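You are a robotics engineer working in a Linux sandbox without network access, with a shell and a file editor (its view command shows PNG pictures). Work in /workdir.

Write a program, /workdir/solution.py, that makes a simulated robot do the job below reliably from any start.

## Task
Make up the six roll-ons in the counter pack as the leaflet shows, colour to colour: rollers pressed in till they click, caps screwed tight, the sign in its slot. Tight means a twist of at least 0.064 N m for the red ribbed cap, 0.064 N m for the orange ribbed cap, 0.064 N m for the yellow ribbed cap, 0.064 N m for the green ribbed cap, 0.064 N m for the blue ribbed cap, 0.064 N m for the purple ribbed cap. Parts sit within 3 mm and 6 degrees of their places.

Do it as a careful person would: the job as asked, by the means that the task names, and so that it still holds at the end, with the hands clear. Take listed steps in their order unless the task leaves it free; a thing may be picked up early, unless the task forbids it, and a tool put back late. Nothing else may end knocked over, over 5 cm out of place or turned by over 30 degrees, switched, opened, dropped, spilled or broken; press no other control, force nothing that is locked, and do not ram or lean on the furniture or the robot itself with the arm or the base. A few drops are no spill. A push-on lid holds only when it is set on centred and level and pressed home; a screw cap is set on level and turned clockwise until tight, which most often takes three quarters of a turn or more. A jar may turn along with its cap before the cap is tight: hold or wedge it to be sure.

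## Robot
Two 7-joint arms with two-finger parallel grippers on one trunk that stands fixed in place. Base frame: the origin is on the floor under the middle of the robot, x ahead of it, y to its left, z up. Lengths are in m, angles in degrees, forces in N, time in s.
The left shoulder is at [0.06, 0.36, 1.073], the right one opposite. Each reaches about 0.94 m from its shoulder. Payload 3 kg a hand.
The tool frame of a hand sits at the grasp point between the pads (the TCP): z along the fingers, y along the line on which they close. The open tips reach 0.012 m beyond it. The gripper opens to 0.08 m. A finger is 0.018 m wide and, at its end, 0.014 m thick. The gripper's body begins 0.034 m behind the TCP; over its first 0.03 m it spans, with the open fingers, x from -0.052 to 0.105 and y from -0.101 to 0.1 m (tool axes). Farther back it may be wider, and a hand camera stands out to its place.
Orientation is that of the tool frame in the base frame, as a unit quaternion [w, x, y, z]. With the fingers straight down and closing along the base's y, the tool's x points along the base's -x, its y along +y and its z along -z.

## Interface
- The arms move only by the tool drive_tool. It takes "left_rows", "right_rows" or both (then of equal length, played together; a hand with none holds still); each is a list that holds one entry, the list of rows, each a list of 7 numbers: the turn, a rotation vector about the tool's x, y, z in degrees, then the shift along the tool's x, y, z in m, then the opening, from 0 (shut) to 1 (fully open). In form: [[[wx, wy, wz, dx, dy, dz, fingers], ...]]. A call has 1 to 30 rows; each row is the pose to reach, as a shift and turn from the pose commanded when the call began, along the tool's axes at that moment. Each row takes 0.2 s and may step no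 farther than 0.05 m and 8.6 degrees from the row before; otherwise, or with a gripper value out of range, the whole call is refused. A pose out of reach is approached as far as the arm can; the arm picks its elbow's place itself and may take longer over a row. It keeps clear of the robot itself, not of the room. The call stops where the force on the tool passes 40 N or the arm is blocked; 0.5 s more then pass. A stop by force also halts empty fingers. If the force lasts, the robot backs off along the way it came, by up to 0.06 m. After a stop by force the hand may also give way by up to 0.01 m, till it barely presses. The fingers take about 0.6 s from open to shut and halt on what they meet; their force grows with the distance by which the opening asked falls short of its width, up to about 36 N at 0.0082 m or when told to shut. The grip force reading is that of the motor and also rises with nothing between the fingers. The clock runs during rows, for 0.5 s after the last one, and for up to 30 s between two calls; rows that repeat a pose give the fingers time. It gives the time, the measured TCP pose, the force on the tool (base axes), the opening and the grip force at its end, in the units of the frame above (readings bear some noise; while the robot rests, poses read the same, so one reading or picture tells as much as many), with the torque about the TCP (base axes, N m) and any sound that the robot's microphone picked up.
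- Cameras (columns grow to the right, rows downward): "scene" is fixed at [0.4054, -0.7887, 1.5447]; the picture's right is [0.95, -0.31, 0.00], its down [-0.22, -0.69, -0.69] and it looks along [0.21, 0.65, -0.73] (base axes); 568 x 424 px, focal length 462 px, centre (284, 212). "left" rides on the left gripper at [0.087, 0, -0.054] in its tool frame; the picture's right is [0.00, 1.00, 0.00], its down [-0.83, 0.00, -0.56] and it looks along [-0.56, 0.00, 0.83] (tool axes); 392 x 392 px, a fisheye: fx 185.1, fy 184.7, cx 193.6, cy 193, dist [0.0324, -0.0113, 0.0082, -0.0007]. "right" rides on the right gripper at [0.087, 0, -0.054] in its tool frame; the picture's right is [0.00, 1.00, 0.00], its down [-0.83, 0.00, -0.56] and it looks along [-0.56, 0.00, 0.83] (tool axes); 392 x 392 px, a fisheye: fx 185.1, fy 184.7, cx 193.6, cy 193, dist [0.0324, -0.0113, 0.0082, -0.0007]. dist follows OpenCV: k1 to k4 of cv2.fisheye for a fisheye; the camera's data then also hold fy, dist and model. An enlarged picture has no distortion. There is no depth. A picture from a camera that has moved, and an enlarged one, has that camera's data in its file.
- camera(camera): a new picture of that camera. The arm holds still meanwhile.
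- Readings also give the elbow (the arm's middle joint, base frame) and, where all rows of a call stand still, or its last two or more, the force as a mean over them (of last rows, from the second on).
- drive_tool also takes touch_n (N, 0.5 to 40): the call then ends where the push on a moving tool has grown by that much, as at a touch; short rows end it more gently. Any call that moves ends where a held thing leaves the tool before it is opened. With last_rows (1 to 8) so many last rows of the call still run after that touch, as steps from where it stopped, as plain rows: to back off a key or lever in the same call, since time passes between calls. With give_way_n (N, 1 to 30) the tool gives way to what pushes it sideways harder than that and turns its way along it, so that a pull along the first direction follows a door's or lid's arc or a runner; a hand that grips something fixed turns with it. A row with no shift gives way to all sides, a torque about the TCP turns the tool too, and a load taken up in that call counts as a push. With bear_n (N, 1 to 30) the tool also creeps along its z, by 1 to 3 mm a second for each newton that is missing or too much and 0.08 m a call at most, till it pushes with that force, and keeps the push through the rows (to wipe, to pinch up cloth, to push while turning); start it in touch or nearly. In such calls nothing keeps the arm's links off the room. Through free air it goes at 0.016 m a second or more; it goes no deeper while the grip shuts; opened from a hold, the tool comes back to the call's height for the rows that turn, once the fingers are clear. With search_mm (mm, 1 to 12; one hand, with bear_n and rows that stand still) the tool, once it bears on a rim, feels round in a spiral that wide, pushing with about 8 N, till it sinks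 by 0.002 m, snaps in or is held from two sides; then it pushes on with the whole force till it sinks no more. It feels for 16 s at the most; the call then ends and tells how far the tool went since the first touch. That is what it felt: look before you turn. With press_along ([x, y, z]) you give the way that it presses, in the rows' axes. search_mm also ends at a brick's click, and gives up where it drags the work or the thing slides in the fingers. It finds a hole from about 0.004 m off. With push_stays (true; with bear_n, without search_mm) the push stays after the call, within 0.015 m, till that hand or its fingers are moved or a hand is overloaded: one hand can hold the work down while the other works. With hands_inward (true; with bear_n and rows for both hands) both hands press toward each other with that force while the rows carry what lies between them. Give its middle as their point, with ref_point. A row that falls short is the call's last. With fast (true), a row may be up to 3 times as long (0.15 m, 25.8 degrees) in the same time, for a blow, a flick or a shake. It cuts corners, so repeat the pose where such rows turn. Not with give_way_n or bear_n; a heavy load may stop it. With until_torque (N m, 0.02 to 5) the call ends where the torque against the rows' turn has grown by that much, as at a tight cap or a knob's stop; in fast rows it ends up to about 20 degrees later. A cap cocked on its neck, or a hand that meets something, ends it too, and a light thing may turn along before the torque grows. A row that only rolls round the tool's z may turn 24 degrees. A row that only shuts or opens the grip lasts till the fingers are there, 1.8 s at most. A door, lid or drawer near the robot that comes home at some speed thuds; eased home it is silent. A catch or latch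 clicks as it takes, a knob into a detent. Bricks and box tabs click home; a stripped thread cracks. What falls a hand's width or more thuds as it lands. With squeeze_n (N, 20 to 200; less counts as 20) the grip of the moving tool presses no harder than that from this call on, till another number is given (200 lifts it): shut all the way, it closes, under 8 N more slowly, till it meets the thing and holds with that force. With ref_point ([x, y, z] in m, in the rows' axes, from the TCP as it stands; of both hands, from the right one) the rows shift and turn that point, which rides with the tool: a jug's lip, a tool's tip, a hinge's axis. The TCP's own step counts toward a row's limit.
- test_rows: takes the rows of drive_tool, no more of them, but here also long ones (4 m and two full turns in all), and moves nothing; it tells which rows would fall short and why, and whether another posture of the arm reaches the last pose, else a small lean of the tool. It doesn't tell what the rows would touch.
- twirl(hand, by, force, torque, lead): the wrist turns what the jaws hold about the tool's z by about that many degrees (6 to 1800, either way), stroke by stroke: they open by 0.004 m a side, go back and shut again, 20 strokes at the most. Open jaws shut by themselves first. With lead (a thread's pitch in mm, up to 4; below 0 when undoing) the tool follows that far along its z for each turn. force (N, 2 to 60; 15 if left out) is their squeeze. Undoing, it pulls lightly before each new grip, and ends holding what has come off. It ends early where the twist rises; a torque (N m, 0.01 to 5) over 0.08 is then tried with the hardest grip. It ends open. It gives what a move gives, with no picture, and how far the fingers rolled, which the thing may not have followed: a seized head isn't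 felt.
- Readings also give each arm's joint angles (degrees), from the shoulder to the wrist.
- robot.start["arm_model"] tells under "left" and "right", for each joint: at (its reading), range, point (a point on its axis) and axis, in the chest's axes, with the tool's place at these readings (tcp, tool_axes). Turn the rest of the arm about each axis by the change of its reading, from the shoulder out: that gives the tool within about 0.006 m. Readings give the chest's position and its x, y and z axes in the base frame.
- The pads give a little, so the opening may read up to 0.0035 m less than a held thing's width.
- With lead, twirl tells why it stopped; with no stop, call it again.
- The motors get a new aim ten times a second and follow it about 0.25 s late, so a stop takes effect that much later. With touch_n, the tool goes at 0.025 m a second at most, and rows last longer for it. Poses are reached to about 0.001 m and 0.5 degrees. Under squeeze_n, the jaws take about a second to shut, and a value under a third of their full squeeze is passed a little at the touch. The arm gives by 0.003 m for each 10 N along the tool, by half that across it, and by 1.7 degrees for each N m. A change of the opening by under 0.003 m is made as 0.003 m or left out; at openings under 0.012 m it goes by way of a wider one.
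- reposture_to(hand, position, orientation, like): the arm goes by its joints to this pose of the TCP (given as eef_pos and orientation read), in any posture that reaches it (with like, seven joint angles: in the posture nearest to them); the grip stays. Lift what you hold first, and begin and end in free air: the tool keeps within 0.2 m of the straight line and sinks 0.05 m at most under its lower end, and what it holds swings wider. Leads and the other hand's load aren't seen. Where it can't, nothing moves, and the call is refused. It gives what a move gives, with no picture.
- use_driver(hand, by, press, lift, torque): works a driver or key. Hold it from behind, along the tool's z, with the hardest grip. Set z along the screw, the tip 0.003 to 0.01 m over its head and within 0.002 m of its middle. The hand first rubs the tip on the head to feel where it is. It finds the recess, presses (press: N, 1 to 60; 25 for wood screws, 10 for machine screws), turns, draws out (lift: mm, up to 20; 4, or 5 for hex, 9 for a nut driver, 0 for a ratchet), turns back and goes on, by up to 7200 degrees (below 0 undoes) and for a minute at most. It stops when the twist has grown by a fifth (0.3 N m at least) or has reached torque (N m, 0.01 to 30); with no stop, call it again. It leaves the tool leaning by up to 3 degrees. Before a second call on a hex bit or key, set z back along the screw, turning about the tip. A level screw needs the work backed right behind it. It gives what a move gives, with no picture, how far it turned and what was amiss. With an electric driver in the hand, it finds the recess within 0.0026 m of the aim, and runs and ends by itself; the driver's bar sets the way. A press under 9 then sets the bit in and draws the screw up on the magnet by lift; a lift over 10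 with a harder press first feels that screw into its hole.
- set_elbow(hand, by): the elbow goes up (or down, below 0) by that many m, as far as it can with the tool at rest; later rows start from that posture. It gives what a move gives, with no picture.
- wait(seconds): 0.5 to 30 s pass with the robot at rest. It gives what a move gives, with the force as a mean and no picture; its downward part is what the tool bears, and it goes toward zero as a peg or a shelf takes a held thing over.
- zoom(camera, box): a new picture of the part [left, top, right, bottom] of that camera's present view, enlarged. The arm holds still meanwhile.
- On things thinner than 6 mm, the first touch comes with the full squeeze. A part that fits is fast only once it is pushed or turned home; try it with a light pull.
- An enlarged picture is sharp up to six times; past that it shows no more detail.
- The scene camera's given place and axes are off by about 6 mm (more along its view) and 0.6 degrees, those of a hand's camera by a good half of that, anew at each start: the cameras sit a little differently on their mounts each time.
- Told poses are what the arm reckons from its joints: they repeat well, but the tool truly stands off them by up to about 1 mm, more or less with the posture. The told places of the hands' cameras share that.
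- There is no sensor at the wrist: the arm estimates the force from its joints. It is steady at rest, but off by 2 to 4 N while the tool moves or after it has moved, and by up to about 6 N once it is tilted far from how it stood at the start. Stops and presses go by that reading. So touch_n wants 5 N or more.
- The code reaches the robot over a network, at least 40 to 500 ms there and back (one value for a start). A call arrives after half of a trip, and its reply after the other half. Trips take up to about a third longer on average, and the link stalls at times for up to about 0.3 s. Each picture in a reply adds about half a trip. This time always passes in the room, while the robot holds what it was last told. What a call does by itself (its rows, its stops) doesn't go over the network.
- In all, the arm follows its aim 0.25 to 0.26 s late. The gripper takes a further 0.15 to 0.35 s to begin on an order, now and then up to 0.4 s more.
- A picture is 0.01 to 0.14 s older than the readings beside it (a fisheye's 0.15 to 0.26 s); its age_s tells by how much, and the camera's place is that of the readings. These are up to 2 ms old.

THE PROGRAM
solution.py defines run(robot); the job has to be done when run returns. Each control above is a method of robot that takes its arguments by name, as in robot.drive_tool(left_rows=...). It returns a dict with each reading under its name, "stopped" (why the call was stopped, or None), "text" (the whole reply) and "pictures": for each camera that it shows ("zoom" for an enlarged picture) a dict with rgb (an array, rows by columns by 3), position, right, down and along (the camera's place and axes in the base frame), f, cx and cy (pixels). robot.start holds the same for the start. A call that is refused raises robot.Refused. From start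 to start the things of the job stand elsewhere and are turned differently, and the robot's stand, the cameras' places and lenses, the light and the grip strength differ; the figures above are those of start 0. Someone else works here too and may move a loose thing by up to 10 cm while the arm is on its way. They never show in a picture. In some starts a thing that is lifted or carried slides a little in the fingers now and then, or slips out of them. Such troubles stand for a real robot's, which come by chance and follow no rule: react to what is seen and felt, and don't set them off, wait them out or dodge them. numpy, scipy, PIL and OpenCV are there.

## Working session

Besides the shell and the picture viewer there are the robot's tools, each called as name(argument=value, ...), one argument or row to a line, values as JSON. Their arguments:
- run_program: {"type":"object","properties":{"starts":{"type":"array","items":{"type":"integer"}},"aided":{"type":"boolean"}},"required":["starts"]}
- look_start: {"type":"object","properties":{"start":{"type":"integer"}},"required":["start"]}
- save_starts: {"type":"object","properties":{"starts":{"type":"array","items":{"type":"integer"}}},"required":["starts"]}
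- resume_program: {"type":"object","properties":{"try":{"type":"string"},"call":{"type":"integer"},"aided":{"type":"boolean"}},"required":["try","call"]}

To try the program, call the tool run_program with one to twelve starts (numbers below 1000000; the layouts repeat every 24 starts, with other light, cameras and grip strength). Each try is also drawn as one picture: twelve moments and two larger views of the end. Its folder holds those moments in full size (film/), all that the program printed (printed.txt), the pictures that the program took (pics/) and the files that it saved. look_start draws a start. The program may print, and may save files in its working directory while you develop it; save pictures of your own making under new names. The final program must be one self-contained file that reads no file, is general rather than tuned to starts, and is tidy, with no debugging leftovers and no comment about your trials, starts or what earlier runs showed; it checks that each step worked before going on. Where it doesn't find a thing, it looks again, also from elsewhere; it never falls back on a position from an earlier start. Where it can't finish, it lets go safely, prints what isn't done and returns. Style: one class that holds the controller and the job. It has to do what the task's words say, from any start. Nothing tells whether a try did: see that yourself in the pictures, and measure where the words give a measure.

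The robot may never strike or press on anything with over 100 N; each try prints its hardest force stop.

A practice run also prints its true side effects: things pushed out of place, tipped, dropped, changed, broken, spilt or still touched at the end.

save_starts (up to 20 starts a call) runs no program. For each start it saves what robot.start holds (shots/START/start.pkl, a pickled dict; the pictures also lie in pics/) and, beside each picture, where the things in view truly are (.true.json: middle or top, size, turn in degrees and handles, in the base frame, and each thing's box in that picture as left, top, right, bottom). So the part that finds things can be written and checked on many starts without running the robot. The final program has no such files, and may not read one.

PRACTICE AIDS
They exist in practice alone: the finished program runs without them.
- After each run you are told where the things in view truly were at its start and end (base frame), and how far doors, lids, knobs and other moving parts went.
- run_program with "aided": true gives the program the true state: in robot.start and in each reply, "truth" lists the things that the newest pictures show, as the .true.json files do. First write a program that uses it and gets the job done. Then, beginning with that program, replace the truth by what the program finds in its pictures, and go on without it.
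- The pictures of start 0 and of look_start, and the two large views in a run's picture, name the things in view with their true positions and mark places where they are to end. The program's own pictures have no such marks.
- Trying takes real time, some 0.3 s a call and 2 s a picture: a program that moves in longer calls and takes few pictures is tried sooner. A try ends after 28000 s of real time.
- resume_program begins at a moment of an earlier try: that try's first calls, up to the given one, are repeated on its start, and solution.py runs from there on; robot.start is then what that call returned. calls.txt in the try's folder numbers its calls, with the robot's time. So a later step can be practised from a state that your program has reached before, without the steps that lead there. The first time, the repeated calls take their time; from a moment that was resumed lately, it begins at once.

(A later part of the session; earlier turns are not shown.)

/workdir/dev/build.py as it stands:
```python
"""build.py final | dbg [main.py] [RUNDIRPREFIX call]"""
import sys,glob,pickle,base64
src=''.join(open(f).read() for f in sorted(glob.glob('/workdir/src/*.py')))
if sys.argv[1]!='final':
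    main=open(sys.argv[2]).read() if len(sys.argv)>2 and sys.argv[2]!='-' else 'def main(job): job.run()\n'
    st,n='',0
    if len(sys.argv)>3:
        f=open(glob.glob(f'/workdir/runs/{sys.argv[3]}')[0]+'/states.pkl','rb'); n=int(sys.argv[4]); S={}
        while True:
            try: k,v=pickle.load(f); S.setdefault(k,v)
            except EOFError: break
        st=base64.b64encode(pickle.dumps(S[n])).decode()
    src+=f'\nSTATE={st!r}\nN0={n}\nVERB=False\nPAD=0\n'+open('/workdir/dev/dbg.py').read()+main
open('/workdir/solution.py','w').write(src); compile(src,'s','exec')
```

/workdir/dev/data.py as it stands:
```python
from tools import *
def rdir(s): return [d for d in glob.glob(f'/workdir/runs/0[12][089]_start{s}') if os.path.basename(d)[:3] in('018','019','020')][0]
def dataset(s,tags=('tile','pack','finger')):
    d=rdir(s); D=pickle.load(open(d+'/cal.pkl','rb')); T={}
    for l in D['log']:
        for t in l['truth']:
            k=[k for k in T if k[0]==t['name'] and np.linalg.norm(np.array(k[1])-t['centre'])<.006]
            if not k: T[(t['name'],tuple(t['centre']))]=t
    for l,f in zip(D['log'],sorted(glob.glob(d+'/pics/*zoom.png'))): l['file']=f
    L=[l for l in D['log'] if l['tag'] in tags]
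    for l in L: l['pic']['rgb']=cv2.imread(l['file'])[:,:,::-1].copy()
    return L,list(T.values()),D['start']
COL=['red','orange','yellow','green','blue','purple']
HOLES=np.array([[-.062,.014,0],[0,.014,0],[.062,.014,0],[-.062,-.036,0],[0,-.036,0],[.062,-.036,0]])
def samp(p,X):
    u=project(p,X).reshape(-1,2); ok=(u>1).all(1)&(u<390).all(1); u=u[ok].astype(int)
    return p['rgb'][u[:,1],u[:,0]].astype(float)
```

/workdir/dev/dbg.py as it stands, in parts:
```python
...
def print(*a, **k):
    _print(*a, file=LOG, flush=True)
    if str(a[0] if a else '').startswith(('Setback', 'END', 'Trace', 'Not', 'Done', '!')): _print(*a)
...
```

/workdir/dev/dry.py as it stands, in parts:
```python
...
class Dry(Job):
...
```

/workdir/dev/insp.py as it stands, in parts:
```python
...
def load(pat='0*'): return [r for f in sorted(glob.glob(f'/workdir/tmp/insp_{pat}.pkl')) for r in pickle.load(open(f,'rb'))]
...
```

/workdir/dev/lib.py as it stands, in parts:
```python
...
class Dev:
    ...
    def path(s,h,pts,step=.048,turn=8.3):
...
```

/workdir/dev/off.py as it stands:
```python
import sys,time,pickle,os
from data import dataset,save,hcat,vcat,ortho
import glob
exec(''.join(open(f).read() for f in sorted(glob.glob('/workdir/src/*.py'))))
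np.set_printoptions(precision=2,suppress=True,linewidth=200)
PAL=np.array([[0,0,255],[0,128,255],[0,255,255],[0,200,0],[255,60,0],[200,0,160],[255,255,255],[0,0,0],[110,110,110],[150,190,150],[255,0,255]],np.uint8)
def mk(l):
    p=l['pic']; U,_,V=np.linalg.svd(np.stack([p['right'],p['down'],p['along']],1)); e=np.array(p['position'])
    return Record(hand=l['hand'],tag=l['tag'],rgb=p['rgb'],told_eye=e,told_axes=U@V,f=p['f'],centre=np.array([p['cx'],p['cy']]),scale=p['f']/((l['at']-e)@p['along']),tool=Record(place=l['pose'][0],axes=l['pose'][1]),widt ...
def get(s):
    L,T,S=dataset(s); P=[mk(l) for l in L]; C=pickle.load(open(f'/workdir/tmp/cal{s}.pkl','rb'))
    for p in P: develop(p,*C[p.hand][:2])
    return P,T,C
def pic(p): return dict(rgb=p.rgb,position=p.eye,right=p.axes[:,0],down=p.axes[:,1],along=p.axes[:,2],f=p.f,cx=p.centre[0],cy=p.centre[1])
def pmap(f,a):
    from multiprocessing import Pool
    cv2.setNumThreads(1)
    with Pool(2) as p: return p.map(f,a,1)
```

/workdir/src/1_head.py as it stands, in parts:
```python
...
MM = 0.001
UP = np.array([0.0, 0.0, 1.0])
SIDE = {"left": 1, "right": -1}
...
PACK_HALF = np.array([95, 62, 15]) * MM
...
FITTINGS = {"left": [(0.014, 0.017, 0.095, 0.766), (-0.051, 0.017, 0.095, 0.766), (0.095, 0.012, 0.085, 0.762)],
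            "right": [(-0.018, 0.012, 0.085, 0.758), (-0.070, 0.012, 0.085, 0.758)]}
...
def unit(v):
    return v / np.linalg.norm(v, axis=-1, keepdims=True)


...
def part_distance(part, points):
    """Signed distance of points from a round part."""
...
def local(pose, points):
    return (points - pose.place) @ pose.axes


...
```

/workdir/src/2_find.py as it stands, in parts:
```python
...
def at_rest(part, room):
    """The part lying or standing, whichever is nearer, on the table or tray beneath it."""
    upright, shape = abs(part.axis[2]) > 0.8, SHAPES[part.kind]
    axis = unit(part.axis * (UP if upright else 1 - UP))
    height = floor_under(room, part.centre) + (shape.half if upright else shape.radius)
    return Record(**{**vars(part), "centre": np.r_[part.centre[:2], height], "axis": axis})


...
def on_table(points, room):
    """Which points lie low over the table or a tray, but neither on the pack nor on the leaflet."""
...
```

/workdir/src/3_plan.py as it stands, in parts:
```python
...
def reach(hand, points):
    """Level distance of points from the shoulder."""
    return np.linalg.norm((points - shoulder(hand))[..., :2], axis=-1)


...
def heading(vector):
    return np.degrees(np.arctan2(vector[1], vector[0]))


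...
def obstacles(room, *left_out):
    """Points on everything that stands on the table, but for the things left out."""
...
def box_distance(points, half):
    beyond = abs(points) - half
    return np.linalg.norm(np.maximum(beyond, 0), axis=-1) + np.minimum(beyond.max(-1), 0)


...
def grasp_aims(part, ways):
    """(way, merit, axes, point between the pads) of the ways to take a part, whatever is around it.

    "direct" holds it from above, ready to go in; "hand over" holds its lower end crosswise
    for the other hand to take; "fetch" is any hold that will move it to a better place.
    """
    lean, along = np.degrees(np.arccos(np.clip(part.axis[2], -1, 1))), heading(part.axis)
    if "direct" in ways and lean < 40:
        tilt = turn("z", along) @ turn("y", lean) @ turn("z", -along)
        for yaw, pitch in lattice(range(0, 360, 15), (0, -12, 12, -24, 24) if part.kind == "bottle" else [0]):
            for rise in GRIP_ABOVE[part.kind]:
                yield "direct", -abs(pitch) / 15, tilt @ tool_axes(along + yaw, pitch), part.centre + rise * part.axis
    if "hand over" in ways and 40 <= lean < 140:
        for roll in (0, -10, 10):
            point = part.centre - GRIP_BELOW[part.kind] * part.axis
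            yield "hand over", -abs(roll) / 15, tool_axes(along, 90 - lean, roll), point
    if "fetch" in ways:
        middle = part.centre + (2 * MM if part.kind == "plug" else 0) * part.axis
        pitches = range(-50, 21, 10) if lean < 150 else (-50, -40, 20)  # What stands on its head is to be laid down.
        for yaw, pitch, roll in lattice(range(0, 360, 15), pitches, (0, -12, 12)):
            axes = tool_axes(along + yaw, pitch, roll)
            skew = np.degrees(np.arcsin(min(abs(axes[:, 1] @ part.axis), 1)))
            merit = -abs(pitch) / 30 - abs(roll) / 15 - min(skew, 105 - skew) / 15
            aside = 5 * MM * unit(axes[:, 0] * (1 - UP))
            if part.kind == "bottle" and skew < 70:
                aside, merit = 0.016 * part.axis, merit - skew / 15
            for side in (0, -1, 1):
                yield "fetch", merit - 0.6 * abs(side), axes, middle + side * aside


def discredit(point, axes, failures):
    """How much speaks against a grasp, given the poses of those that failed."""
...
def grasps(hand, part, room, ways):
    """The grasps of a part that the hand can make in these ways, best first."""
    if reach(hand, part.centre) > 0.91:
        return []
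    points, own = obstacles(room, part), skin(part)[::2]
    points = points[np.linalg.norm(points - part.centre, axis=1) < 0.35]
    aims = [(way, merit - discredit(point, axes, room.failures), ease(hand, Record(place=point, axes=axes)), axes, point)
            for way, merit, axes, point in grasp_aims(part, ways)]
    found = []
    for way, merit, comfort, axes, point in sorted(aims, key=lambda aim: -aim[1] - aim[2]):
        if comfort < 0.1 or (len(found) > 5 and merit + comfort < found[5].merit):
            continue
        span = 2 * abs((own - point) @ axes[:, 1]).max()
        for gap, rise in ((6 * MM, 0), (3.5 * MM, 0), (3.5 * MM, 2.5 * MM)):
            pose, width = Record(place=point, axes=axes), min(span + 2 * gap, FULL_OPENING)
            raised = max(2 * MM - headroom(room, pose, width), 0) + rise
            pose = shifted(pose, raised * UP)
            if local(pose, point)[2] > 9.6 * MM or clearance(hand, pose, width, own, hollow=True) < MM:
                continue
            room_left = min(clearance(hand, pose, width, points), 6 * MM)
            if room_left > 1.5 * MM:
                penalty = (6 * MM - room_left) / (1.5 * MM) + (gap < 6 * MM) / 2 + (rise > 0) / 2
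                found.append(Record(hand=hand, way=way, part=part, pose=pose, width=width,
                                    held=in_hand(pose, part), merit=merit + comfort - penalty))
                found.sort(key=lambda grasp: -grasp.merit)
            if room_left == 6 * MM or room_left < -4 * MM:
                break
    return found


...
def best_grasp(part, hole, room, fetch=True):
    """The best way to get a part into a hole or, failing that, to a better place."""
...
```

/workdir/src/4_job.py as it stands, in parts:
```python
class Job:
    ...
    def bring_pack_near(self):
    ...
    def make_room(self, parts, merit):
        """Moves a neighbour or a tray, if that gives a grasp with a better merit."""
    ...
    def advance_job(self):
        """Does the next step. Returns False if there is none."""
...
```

View /workdir/tmp/a.png

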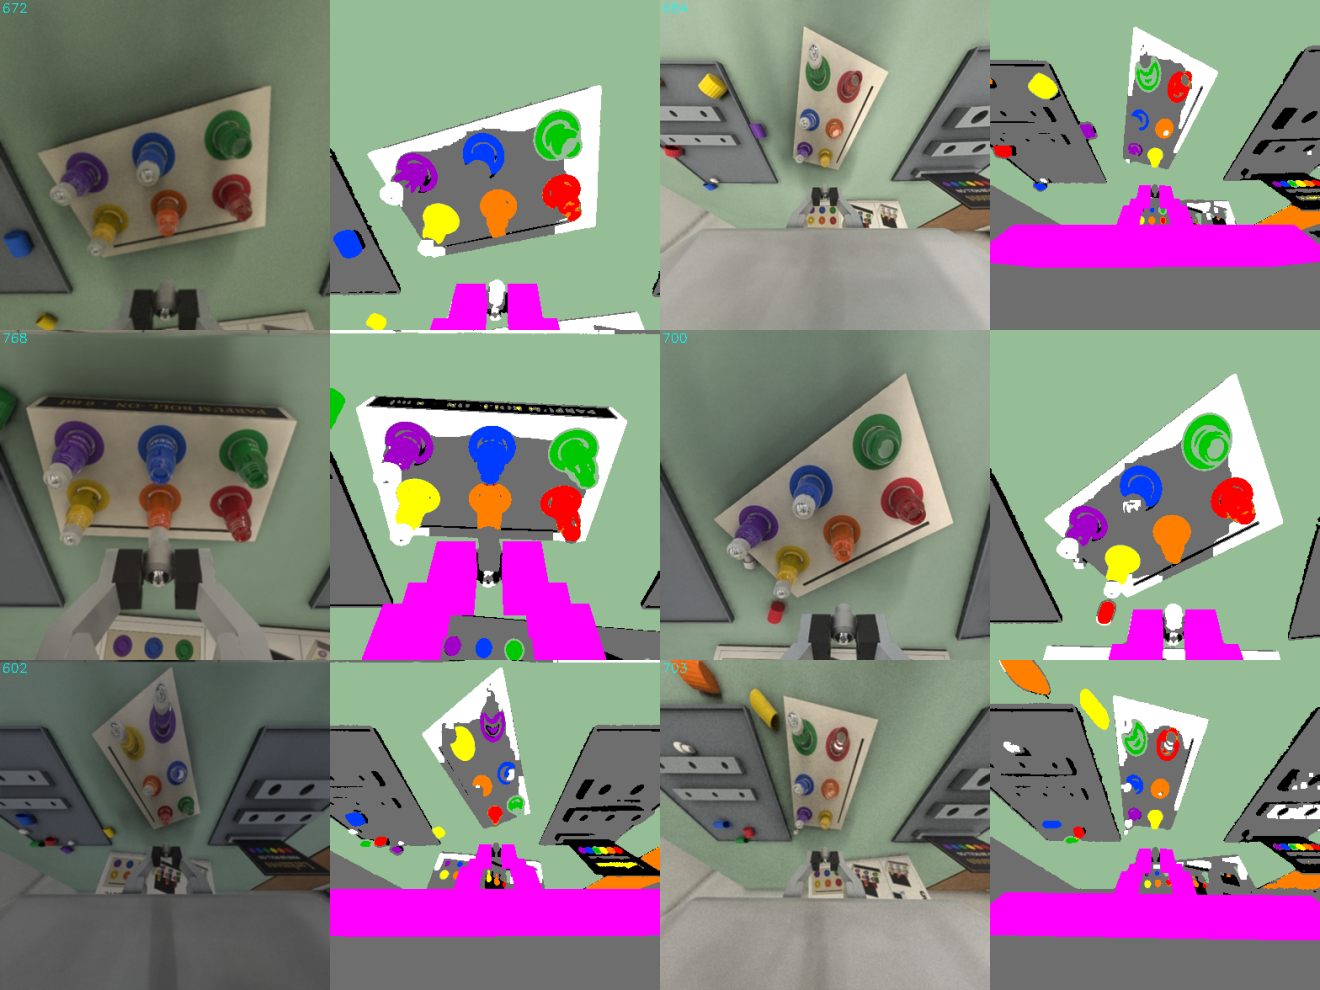

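```bash
cd /workdir
sleep 560; cat tmp/dry.txt
```

```text
0: W[-3.  3.]DDDhD FAIL there is no way to grasp a bottle L0.766 R0.746 crowd 0 t16
1: W[-5. -2.]W[-4. -2.]W[-5. -2.]DDDDH(-1.4)TlG[-9.  0.]D(-1.3) hfhf(-0.6)hfhF(-2.4)hf(-4.7)f(-1.2)h hhhfhfhF(-1.1)H STlG[9. 0.] L0.706 R0.813 crowd -1 t47
2: W[-6. -3.]DDHDDF(-4.1)H hhfhf(-1.0)hF(-3.2)Hf(-3.3)h hfhfhf(-1.0)hf(-1.3)hf(-2.8)h S L0.721 R0.770 crowd -1 t83
4: W[-5. -0.]W[-6.  0.]W[-5.  0.]DDDHDD Hhh(-0.8)hhf(-2.9)h hhhFhh(-1.2)f(-1.9)h S L0.708 R0.770 crowd -1 t25
3: W[-4. -0.]W[-4. -2.]DDDD(-1.0)TlG[-9. -1.]F(-0.5)HF(-3.7)H f(-0.6)hf(-1.2)hf(-1.6)hf(-2.6)hf(-2.7)hf(-3.6)h hhhfhfhf(-0.9)h STlG[9. 1.] L0.710 R0.777 crowd -1 t87
6: W[-4. -2.]W[-4. -2.]W[-4. -1.]DDDHDD fhfhfhfhTrG[-9.  0.]f(-1.3)hf(-1.5)h hfhfhf(-1.6)Hf(-1.6)hf(-2.0)h TlG[-9.  1.]STrG[9. 0.]TlG[ 9. -1.] L0.768 R0.802 crowd -1 t40
5: W[-2. -6.]HDDDHTlG[-9.  2.]F(-0.6)H FHfhf(-1.6)hf(-1.8)hf(-2.3)hTrG[-0. -4.]f(-1.0)H H(-0.8)hhh(-0.6)f(-2.3)hf(-2.9)h STlG[ 9. -2.]TrG[0. 4.] L0.706 R0.773 crowd -1 t76
7: W[-4. -2.]W[-3. -3.]DHDDDFH hf(-0.7)hf(-0.6)hfhfhh(-1.1) hhfhfhfhfh S L0.760 R0.770 crowd -1 t32
8: W[-4. -0.]H(-0.6)DDD(-0.6)DTlG[-9.  1.]FH hfhfhF(-0.8)hfhF(-1.1)f(-3.5)h Hhh(-0.7)fhfhf(-1.8)h STlG[ 9. -1.] L0.738 R0.800 crowd -1 t54
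9: W[-4. -3.]W[-4. -4.]W[-4. -3.]DDDDHD(-0.6) hhf(-0.6)hfhf(-1.6)hTrG[-0. -4.]f(-4.4)h fhf(-0.6)hfhF(-1.6)hf(-2.7)hh(-3.2) TlG[-9.  0.]STrG[0. 4.]TlG[9. 0.] L0.748 R0.803 crowd -1 t91
10: W[-5. -3.]W[-5. -2.]W[-5. -2.]DDHDDD hfhfhfhf(-2.7)hf(-2.8)h hhhf(-0.6)hfhf(-2.6)h TlG[-9.  0.]STlG[9. 0.] L0.766 R0.786 crowd -1 t45
11: W[-4. -4.]W[-3. -5.]DDDD(-1.5)TlG[-9. -0.]D FAIL there is no way to grasp a bottle L0.682 R0.800 crowd 0 t31
13: DDHDD(-0.6)TlG[-9.  0.]FH hh(-0.7)hf(-0.7)hTrG[-9. -1.]hf(-2.9)h hhfhf(-1.3)hh(-1.3)H(-1.7) STlG[9. 0.]TrG[9. 1.] L0.775 R0.699 crowd -1 t63
12: W[-5. -2.]W[-4. -2.]W[-5. -4.]DHDDDTlG[-9.  0.]D hfhf(-1.9)hTrG[-9.  1.]f(-0.9)hTrG[-5.  1.]f(-3.5)hF(-5.0)h Hhh(-0.6)FhHf(-1.8)h STlG[9. 0.]TrG[14. -2.] L0.705 R0.771 crowd -1 t96
15: W[-4. -4.]W[-4. -4.]W[-4. -4.]DDDDDFH hf(-0.9)hf(-0.9)hfhf(-2.4)hF(-5.4)f(-0.7)h Hhhh(-0.5)f(-2.6)hf(-2.4)h S L0.750 R0.802 crowd -1 t51
14: W[-3. -2.]DDDDFHTlG[-9.  0.]F(-0.7)H hf(-0.8)hfhF(-2.5)Hf(-3.0)hf(-3.9)h Hhfhf(-1.1)hh(-1.1)f(-1.6)h STlG[ 9. -0.] L0.699 R0.787 crowd -1 t75
16: W[-6. -2.]DHDHHD dddhh(-2.4)f(-2.8)h HhhF(-1.3)Hf(-1.6)hf(-1.9)h S L0.659 R0.770 crowd -1 t39
18: W[-4. -1.]W[-4.  1.]DDHHF(-2.7)hTlG[-9.  0.]D(-1.2) hhf(-0.9)hf(-0.6)hfhf(-1.6)h h(-0.7)hhfhfhf(-1.2)h STlG[9. 0.] L0.770 R0.800 crowd -1 t44
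17: W[-5. -4.]W[-6. -4.]W[-5. -4.]DDDDDD FHf(-0.7)hf(-1.3)hF(-2.3)HTrG[-9. -3.]fhF(-3.1)h hhHfhH(-1.1)f(-2.0)h STrG[9. 3.] L0.678 R0.803 crowd -1 t76
19: W[-2.  3.]W[-6. -0.]DDDDHFh HFhfHfhfhTrG[ 4. -0.]h hHhfhFhf(-0.6)h STrG[-4.  0.] L0.711 R0.824 crowd -1 t31
21: W[-4. -5.]DDDDDD hhfhfhfhf(-2.0)h hhh(-0.7)h(-0.8)f(-0.6)hfh S L0.727 R0.769 crowd -1 t21
20: W[-5.  0.]DDDDDFH h(-0.7)hfhfhf(-1.3)hf(-2.3)h hhfhf(-1.6)hf(-1.7)hf(-2.6)h S L0.763 R0.759 crowd -1 t43
```

```bash
cd /workdir/dev; export OMP_NUM_THREADS=1 OPENBLAS_NUM_THREADS=1; sleep 45; tail -2 ../tmp/dry.txt; tail -12 dry.py; cat > t59.py <<'E'
from dry import *
import off
for k in (0,11):
    j=Dry(pickle.load(open(f'/workdir/tmp/sc{k}.pkl','rb')))
    try:
        while j.advance_job(): pass
    except RuntimeError as e: pass
    room=j.room
    for p in room.parts:
        if p.kind=='bottle':
            t=room.trays['left']; print(k,p.colour,p.centre*1e3,'tray',local(t,p.centre)*1e3,p.axis@t.axes,reach('left',p.centre))
            c0=off.clearance; off.clearance=lambda h,po,w,pts,hollow=False: c0(h,po,w,pts,True)
            G=grasps('left',p,room,['direct','hand over','fetch']); off.clearance=c0
            for g in G[:4]:
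                pts=obstacles(room,p); near=local(g.pose,pts); d=box_distance(near+.011*UP,[.009,g.width/2,.023]); i=d.argmin()
                print('   ',g.way,round(g.merit,1),g.width*1e3,'gap',d[i]*1e3,near[i]*1e3,local(t,pts[i])*1e3)
E
python3 t59.py
```

```text
22: W[-4. -0.]DDDDFHTlG[-9. -1.]F(-0.7)H Hhhf(-1.3)Hf(-1.6)hf(-3.4)h hhhf(-0.6)hf(-1.9)hf(-2.0)h STlG[9. 1.] L0.721 R0.853 crowd -1 t46
23: W[-4. -0.]W[-4. -1.]DDDD(-0.6)DF(-1.9)H f(-0.6)hf(-0.9)hfhf(-1.3)hf(-1.7)hf(-3.9)h hhF(-0.6)HF(-0.8)Hh(-1.6)f(-1.6)h S L0.757 R0.766 crowd -1 t60
def one(k):
    j=Dry(pickle.load(open(f'/workdir/tmp/sc{k}.pkl','rb'))); t0=time.time()
    try:
        n=0
        while j.advance_job():
            n+=1
            if n>60: j.say('LOOP'); break
        j.return_trays()
    except Exception as e: j.say(' FAIL '+(str(e) if isinstance(e,RuntimeError) else traceback.format_exc()[-400:]))
    sp=placed(j.room.pack,np.vstack([HOLES,SLOT]))
    o=f'{k}: '+''.join(j.o)+' L%.3f R%.3f crowd %.0f t%.0f'%(reach('left',sp).max(),reach('right',sp[:6]).max(),crowding(j.room,sp[:6])*1e3 if not j.sign_in else -1,time.time()-t0); print(o,flush=True)
if __name__=='__main__': pmap(one,eval(sys.argv[1]))
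0 0 [760.08 170.72 755.9 ] tray [ 46.08 -87.28 755.9 ] [0.04 1.   0.  ] 0.7252196360742149
    fetch -5.9 45.36958989788892 gap -0.6572245421675328 [  8.34 -12.26   9.8 ] [ 31. -95. 756.]
11 3 [513.66 547.9  755.9 ] tray [-83.87  77.11 755.9 ] [ 0.06 -1.    0.  ] 0.4910349598471227
    fetch -6.0 67.12435565298212 gap -2.702411330911379 [-6.3  15.09 -4.34] [-68.  95. 766.]
    fetch -6.1 67.1243556529821 gap -2.2288085429555258 [-6.77 15.09 -3.68] [-68.  95. 766.]
    fetch -6.3 73.78857854846879 gap -0.2028790198894681 [-8.8  20.74 -8.06] [-68.  95. 766.]
    fetch -6.6 70.83128419472074 gap -8.955902093601516 [ 0.04 23.92 -1.  ] [-68.  95. 761.]
```

```bash
cd /workdir; cat > tmp/e4.py <<'E'
import sys; sys.path.insert(0,'/workdir/dev'); from ed import *
sub(P,'''            aside = 5 * MM * unit(axes[:, 0] * (1 - UP))
            if part.kind == "bottle" and skew < 70:
                aside, merit = 0.016 * part.axis, merit - skew / 15
            for side in (0, -1, 1):
                yield "fetch", merit - 0.6 * abs(side), axes, middle + side * aside
''','''            if part.kind == "bottle" and skew < 70:
                for along in (0, -16, 16) + (-22, -28, 27) * (skew < 20):
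                    yield "fetch", merit - skew / 15 - (along / 20) ** 2, axes, middle + along * MM * part.axis
            else:
                for aside in (0, -5, 5):
                    yield "fetch", merit - abs(aside) / 8, axes, middle + aside * MM * unit(axes[:, 0] * (1 - UP))
''')
s=open(P).read()
s=s.replace('''for along in (0, -16, 16) + (-22, -28, 27) * (skew < 20):
                    yield "fetch", merit - skew / 15 - (along / 20) ** 2, axes, middle + along * MM * part.axis''','''for offset in (0, -16, 16) + (-22, -28, 27) * int(skew < 20):
                    yield "fetch", merit - skew / 15 - (offset / 20) ** 2, axes, middle + offset * MM * part.axis''')
open(P,'w').write(s)
sub(P,'((6 * MM, 0), (3.5 * MM, 0), (3.5 * MM, 2.5 * MM))','np.array([(6, 0), (3.5, 0), (3.5, 2.5), (3.5, 4.5)]) * MM')
sub(P,'(gap < 6 * MM) / 2 + (rise > 0) / 2','(gap < 6 * MM) / 2 + rise / (5 * MM)')
E
python3 tmp/e4.py; cd dev; export OMP_NUM_THREADS=1 OPENBLAS_NUM_THREADS=1; timeout 300 python3 dry.py "[0,11]"; cat > mc.py <<'E'
"""Monte Carlo: a dropped part resting against something; is there a grasp?"""
from dry import *
def one(seed):
    rng=np.random.default_rng(seed); k=seed%24
    j=Dry(pickle.load(open(f'/workdir/tmp/sc{k}.pkl','rb'))); room=j.room; j.bring_pack_near()
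    kind=['plug','cap'][seed//24%2]
    j.done+=[('bottle',h) for h in range(6)]+[('plug',h) for h in range(6 if kind=='cap' else 3)]+([('cap',h) for h in range(1,4)] if kind=='cap' else [])
    room.parts=[p for p in room.parts if p.kind=='cap' and (kind=='plug' or p.colour>3)]
    pts=obstacles(room); pts=pts[pts[:,2]<.772]; out=[]
    for _ in range(3):
        while True:
            c=np.array([rng.uniform(room.front+.01,.85),rng.uniform(-.4,.1),.75]); a=rng.uniform(0,2*np.pi)
            p=at_rest(Record(kind=kind,colour=0 if kind=='cap' else None,centre=c,axis=np.array([np.cos(a),np.sin(a),0]),quality=1),room)
            near=pts[np.linalg.norm(pts-p.centre,axis=1)<.03]
            if not len(near) or not on_table(p.centre[None],room)[0]: continue
            t=room.trays['right']; q=local(t,p.centre)
            if any(abs(q[0]-x)<hx and abs(q[1])<hy for x,hx,hy,_ in FITTINGS['right']): continue
            if 0<part_distance(p,near).min()<.0012: break
        r=Record(**{**vars(room),'parts':room.parts+[p]}); hole=0 if kind=='cap' else 5
        g=best_grasp(p,hole,r); m=g.merit if g else -99; via=''
        if m<-2.5:
            j2=Dry.__new__(Dry); vars(j2).update(vars(j)); j2.room=r; j2.o=[]; j2.tray_homes={}; j2.held=dict.fromkeys(SIDE)
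            if j2.make_room([p],m):
                p2=[x for x in j2.room.parts if x.kind==kind and x.colour==p.colour][-1]
                g=best_grasp(p2,hole,j2.room); via=''.join(j2.o)+' -> %.1f'%(g.merit if g else -99); m=g.merit if g else -99
        pk=box_distance(local(room.pack,p.centre)[:2],PACK_HALF[:2])
        if m<-4: print(seed,kind,'m%.1f'%m,via,'tray',(q[:2]*1e3).round(),'dir %.0f'%heading(p.axis@t.axes),'offpack %.0f'%(pk*1e3),'reachR %.2f'%reach('right',p.centre),flush=True)
        out.append(m)
    return out
if __name__=='__main__':
    M=np.concatenate(pmap(one,range(int(sys.argv[1])))); print(len(M),'none',(M<-50).mean(),'<-4',(M<-4).mean())
E
(timeout 2000 python3 mc.py 48 > ../tmp/mc.txt 2>&1 &); sleep 420; cat ../tmp/mc.txt
```

```text
0: W[-3.  3.]DDDhDF(-1.8)H hhfHfHf(-1.0)hf(-2.1)h h(-0.9)hfhf(-0.6)hf(-0.9)hfh S L0.766 R0.746 crowd -1 t31
11: W[-4. -4.]W[-3. -5.]DDDD(-1.5)TlG[-9. -0.]DF(-3.6)h hf(-1.0)hf(-1.5)hF(-0.5)HH(-1.7)f(-2.6)h Hhhhhf(-1.8)h STlG[9. 0.] L0.682 R0.800 crowd -1 t82
0 plug m-5.8  tray [ 4. 38.] dir -129 offpack 194 reachR 0.65
1 plug m-99.0  tray [ 86. 138.] dir -165 offpack 147 reachR 0.84
4 plug m-5.5  tray [ -37. -139.] dir 155 offpack 290 reachR 0.61
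7 plug m-4.6  tray [128.  93.] dir -68 offpack 114 reachR 0.80
8 plug m-5.2  tray [-48.  19.] dir 25 offpack 135 reachR 0.63
9 plug m-99.0  tray [-105.  180.] dir 171 offpack 8 reachR 0.69
10 plug m-5.0  tray [-39.   4.] dir 122 offpack 260 reachR 0.64
12 plug m-5.8  tray [-41. -14.] dir -39 offpack 160 reachR 0.64
13 plug m-5.4  tray [-39.  12.] dir -81 offpack 161 reachR 0.59
12 plug m-4.7  tray [-182.  153.] dir -157 offpack 8 reachR 0.62
13 plug m-5.2  tray [-40. 392.] dir 19 offpack 9 reachR 0.71
16 plug m-4.3  tray [-39. -74.] dir 118 offpack 246 reachR 0.62
17 plug m-5.3 f(-4.9) -> -5.3 tray [126. 109.] dir 144 offpack 112 reachR 0.85
17 plug m-5.1 TrG[-9. -3.] -> -5.1 tray [109. 118.] dir -153 offpack 93 reachR 0.84
19 plug m-6.2  tray [ 41. 241.] dir 78 offpack 10 reachR 0.80
19 plug m-5.6  tray [ 39. 240.] dir -97 offpack 10 reachR 0.80
23 plug m-4.6  tray [148.  48.] dir -118 offpack 166 reachR 0.81
23 plug m-4.1  tray [149.  19.] dir 122 offpack 190 reachR 0.80
30 cap m-4.2  tray [-10. 369.] dir -59 offpack 15 reachR 0.82
38 cap m-5.1  tray [ -22. -100.] dir -101 offpack 279 reachR 0.63
42 cap m-99.0  tray [ 30. 267.] dir 46 offpack 14 reachR 0.81
44 cap m-4.3  tray [-45.  57.] dir 80 offpack 182 reachR 0.60
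47 cap m-5.3  tray [ -91. -147.] dir 9 offpack 332 reachR 0.55
144 none 0.020833333333333332 <-4 0.1597222222222222
```

```bash
cd /workdir; export OMP_NUM_THREADS=1 OPENBLAS_NUM_THREADS=1; pgrep -af "mc.py|dry.py"; grep -c "hollow" src/3_plan.py; grep -n "offset in" src/3_plan.py; python3 dev/build.py dbg - && wc -l solution.py
```

```text
5
171:                for offset in (0, -16, 16) + (-22, -28, 27) * int(skew < 20):
1959 solution.py
```

```bash
cd /workdir && wc -l src/* solution.py && ls runs | tail -30
```

```text
   347 src/1_head.py
   286 src/2_find.py
   488 src/3_plan.py
   731 src/4_job.py
  1959 solution.py
  3811 total
039_start3
039_start5
039_start6
040_start6
041_start6
042_start6
043_start0
043_start1
043_start11
043_start12
043_start13
043_start14
043_start17
043_start3
043_start5
043_start6
043_start8
043_start9
044_start10
044_start15
044_start16
044_start18
044_start19
044_start2
044_start20
044_start21
044_start22
044_start23
044_start4
044_start7
```

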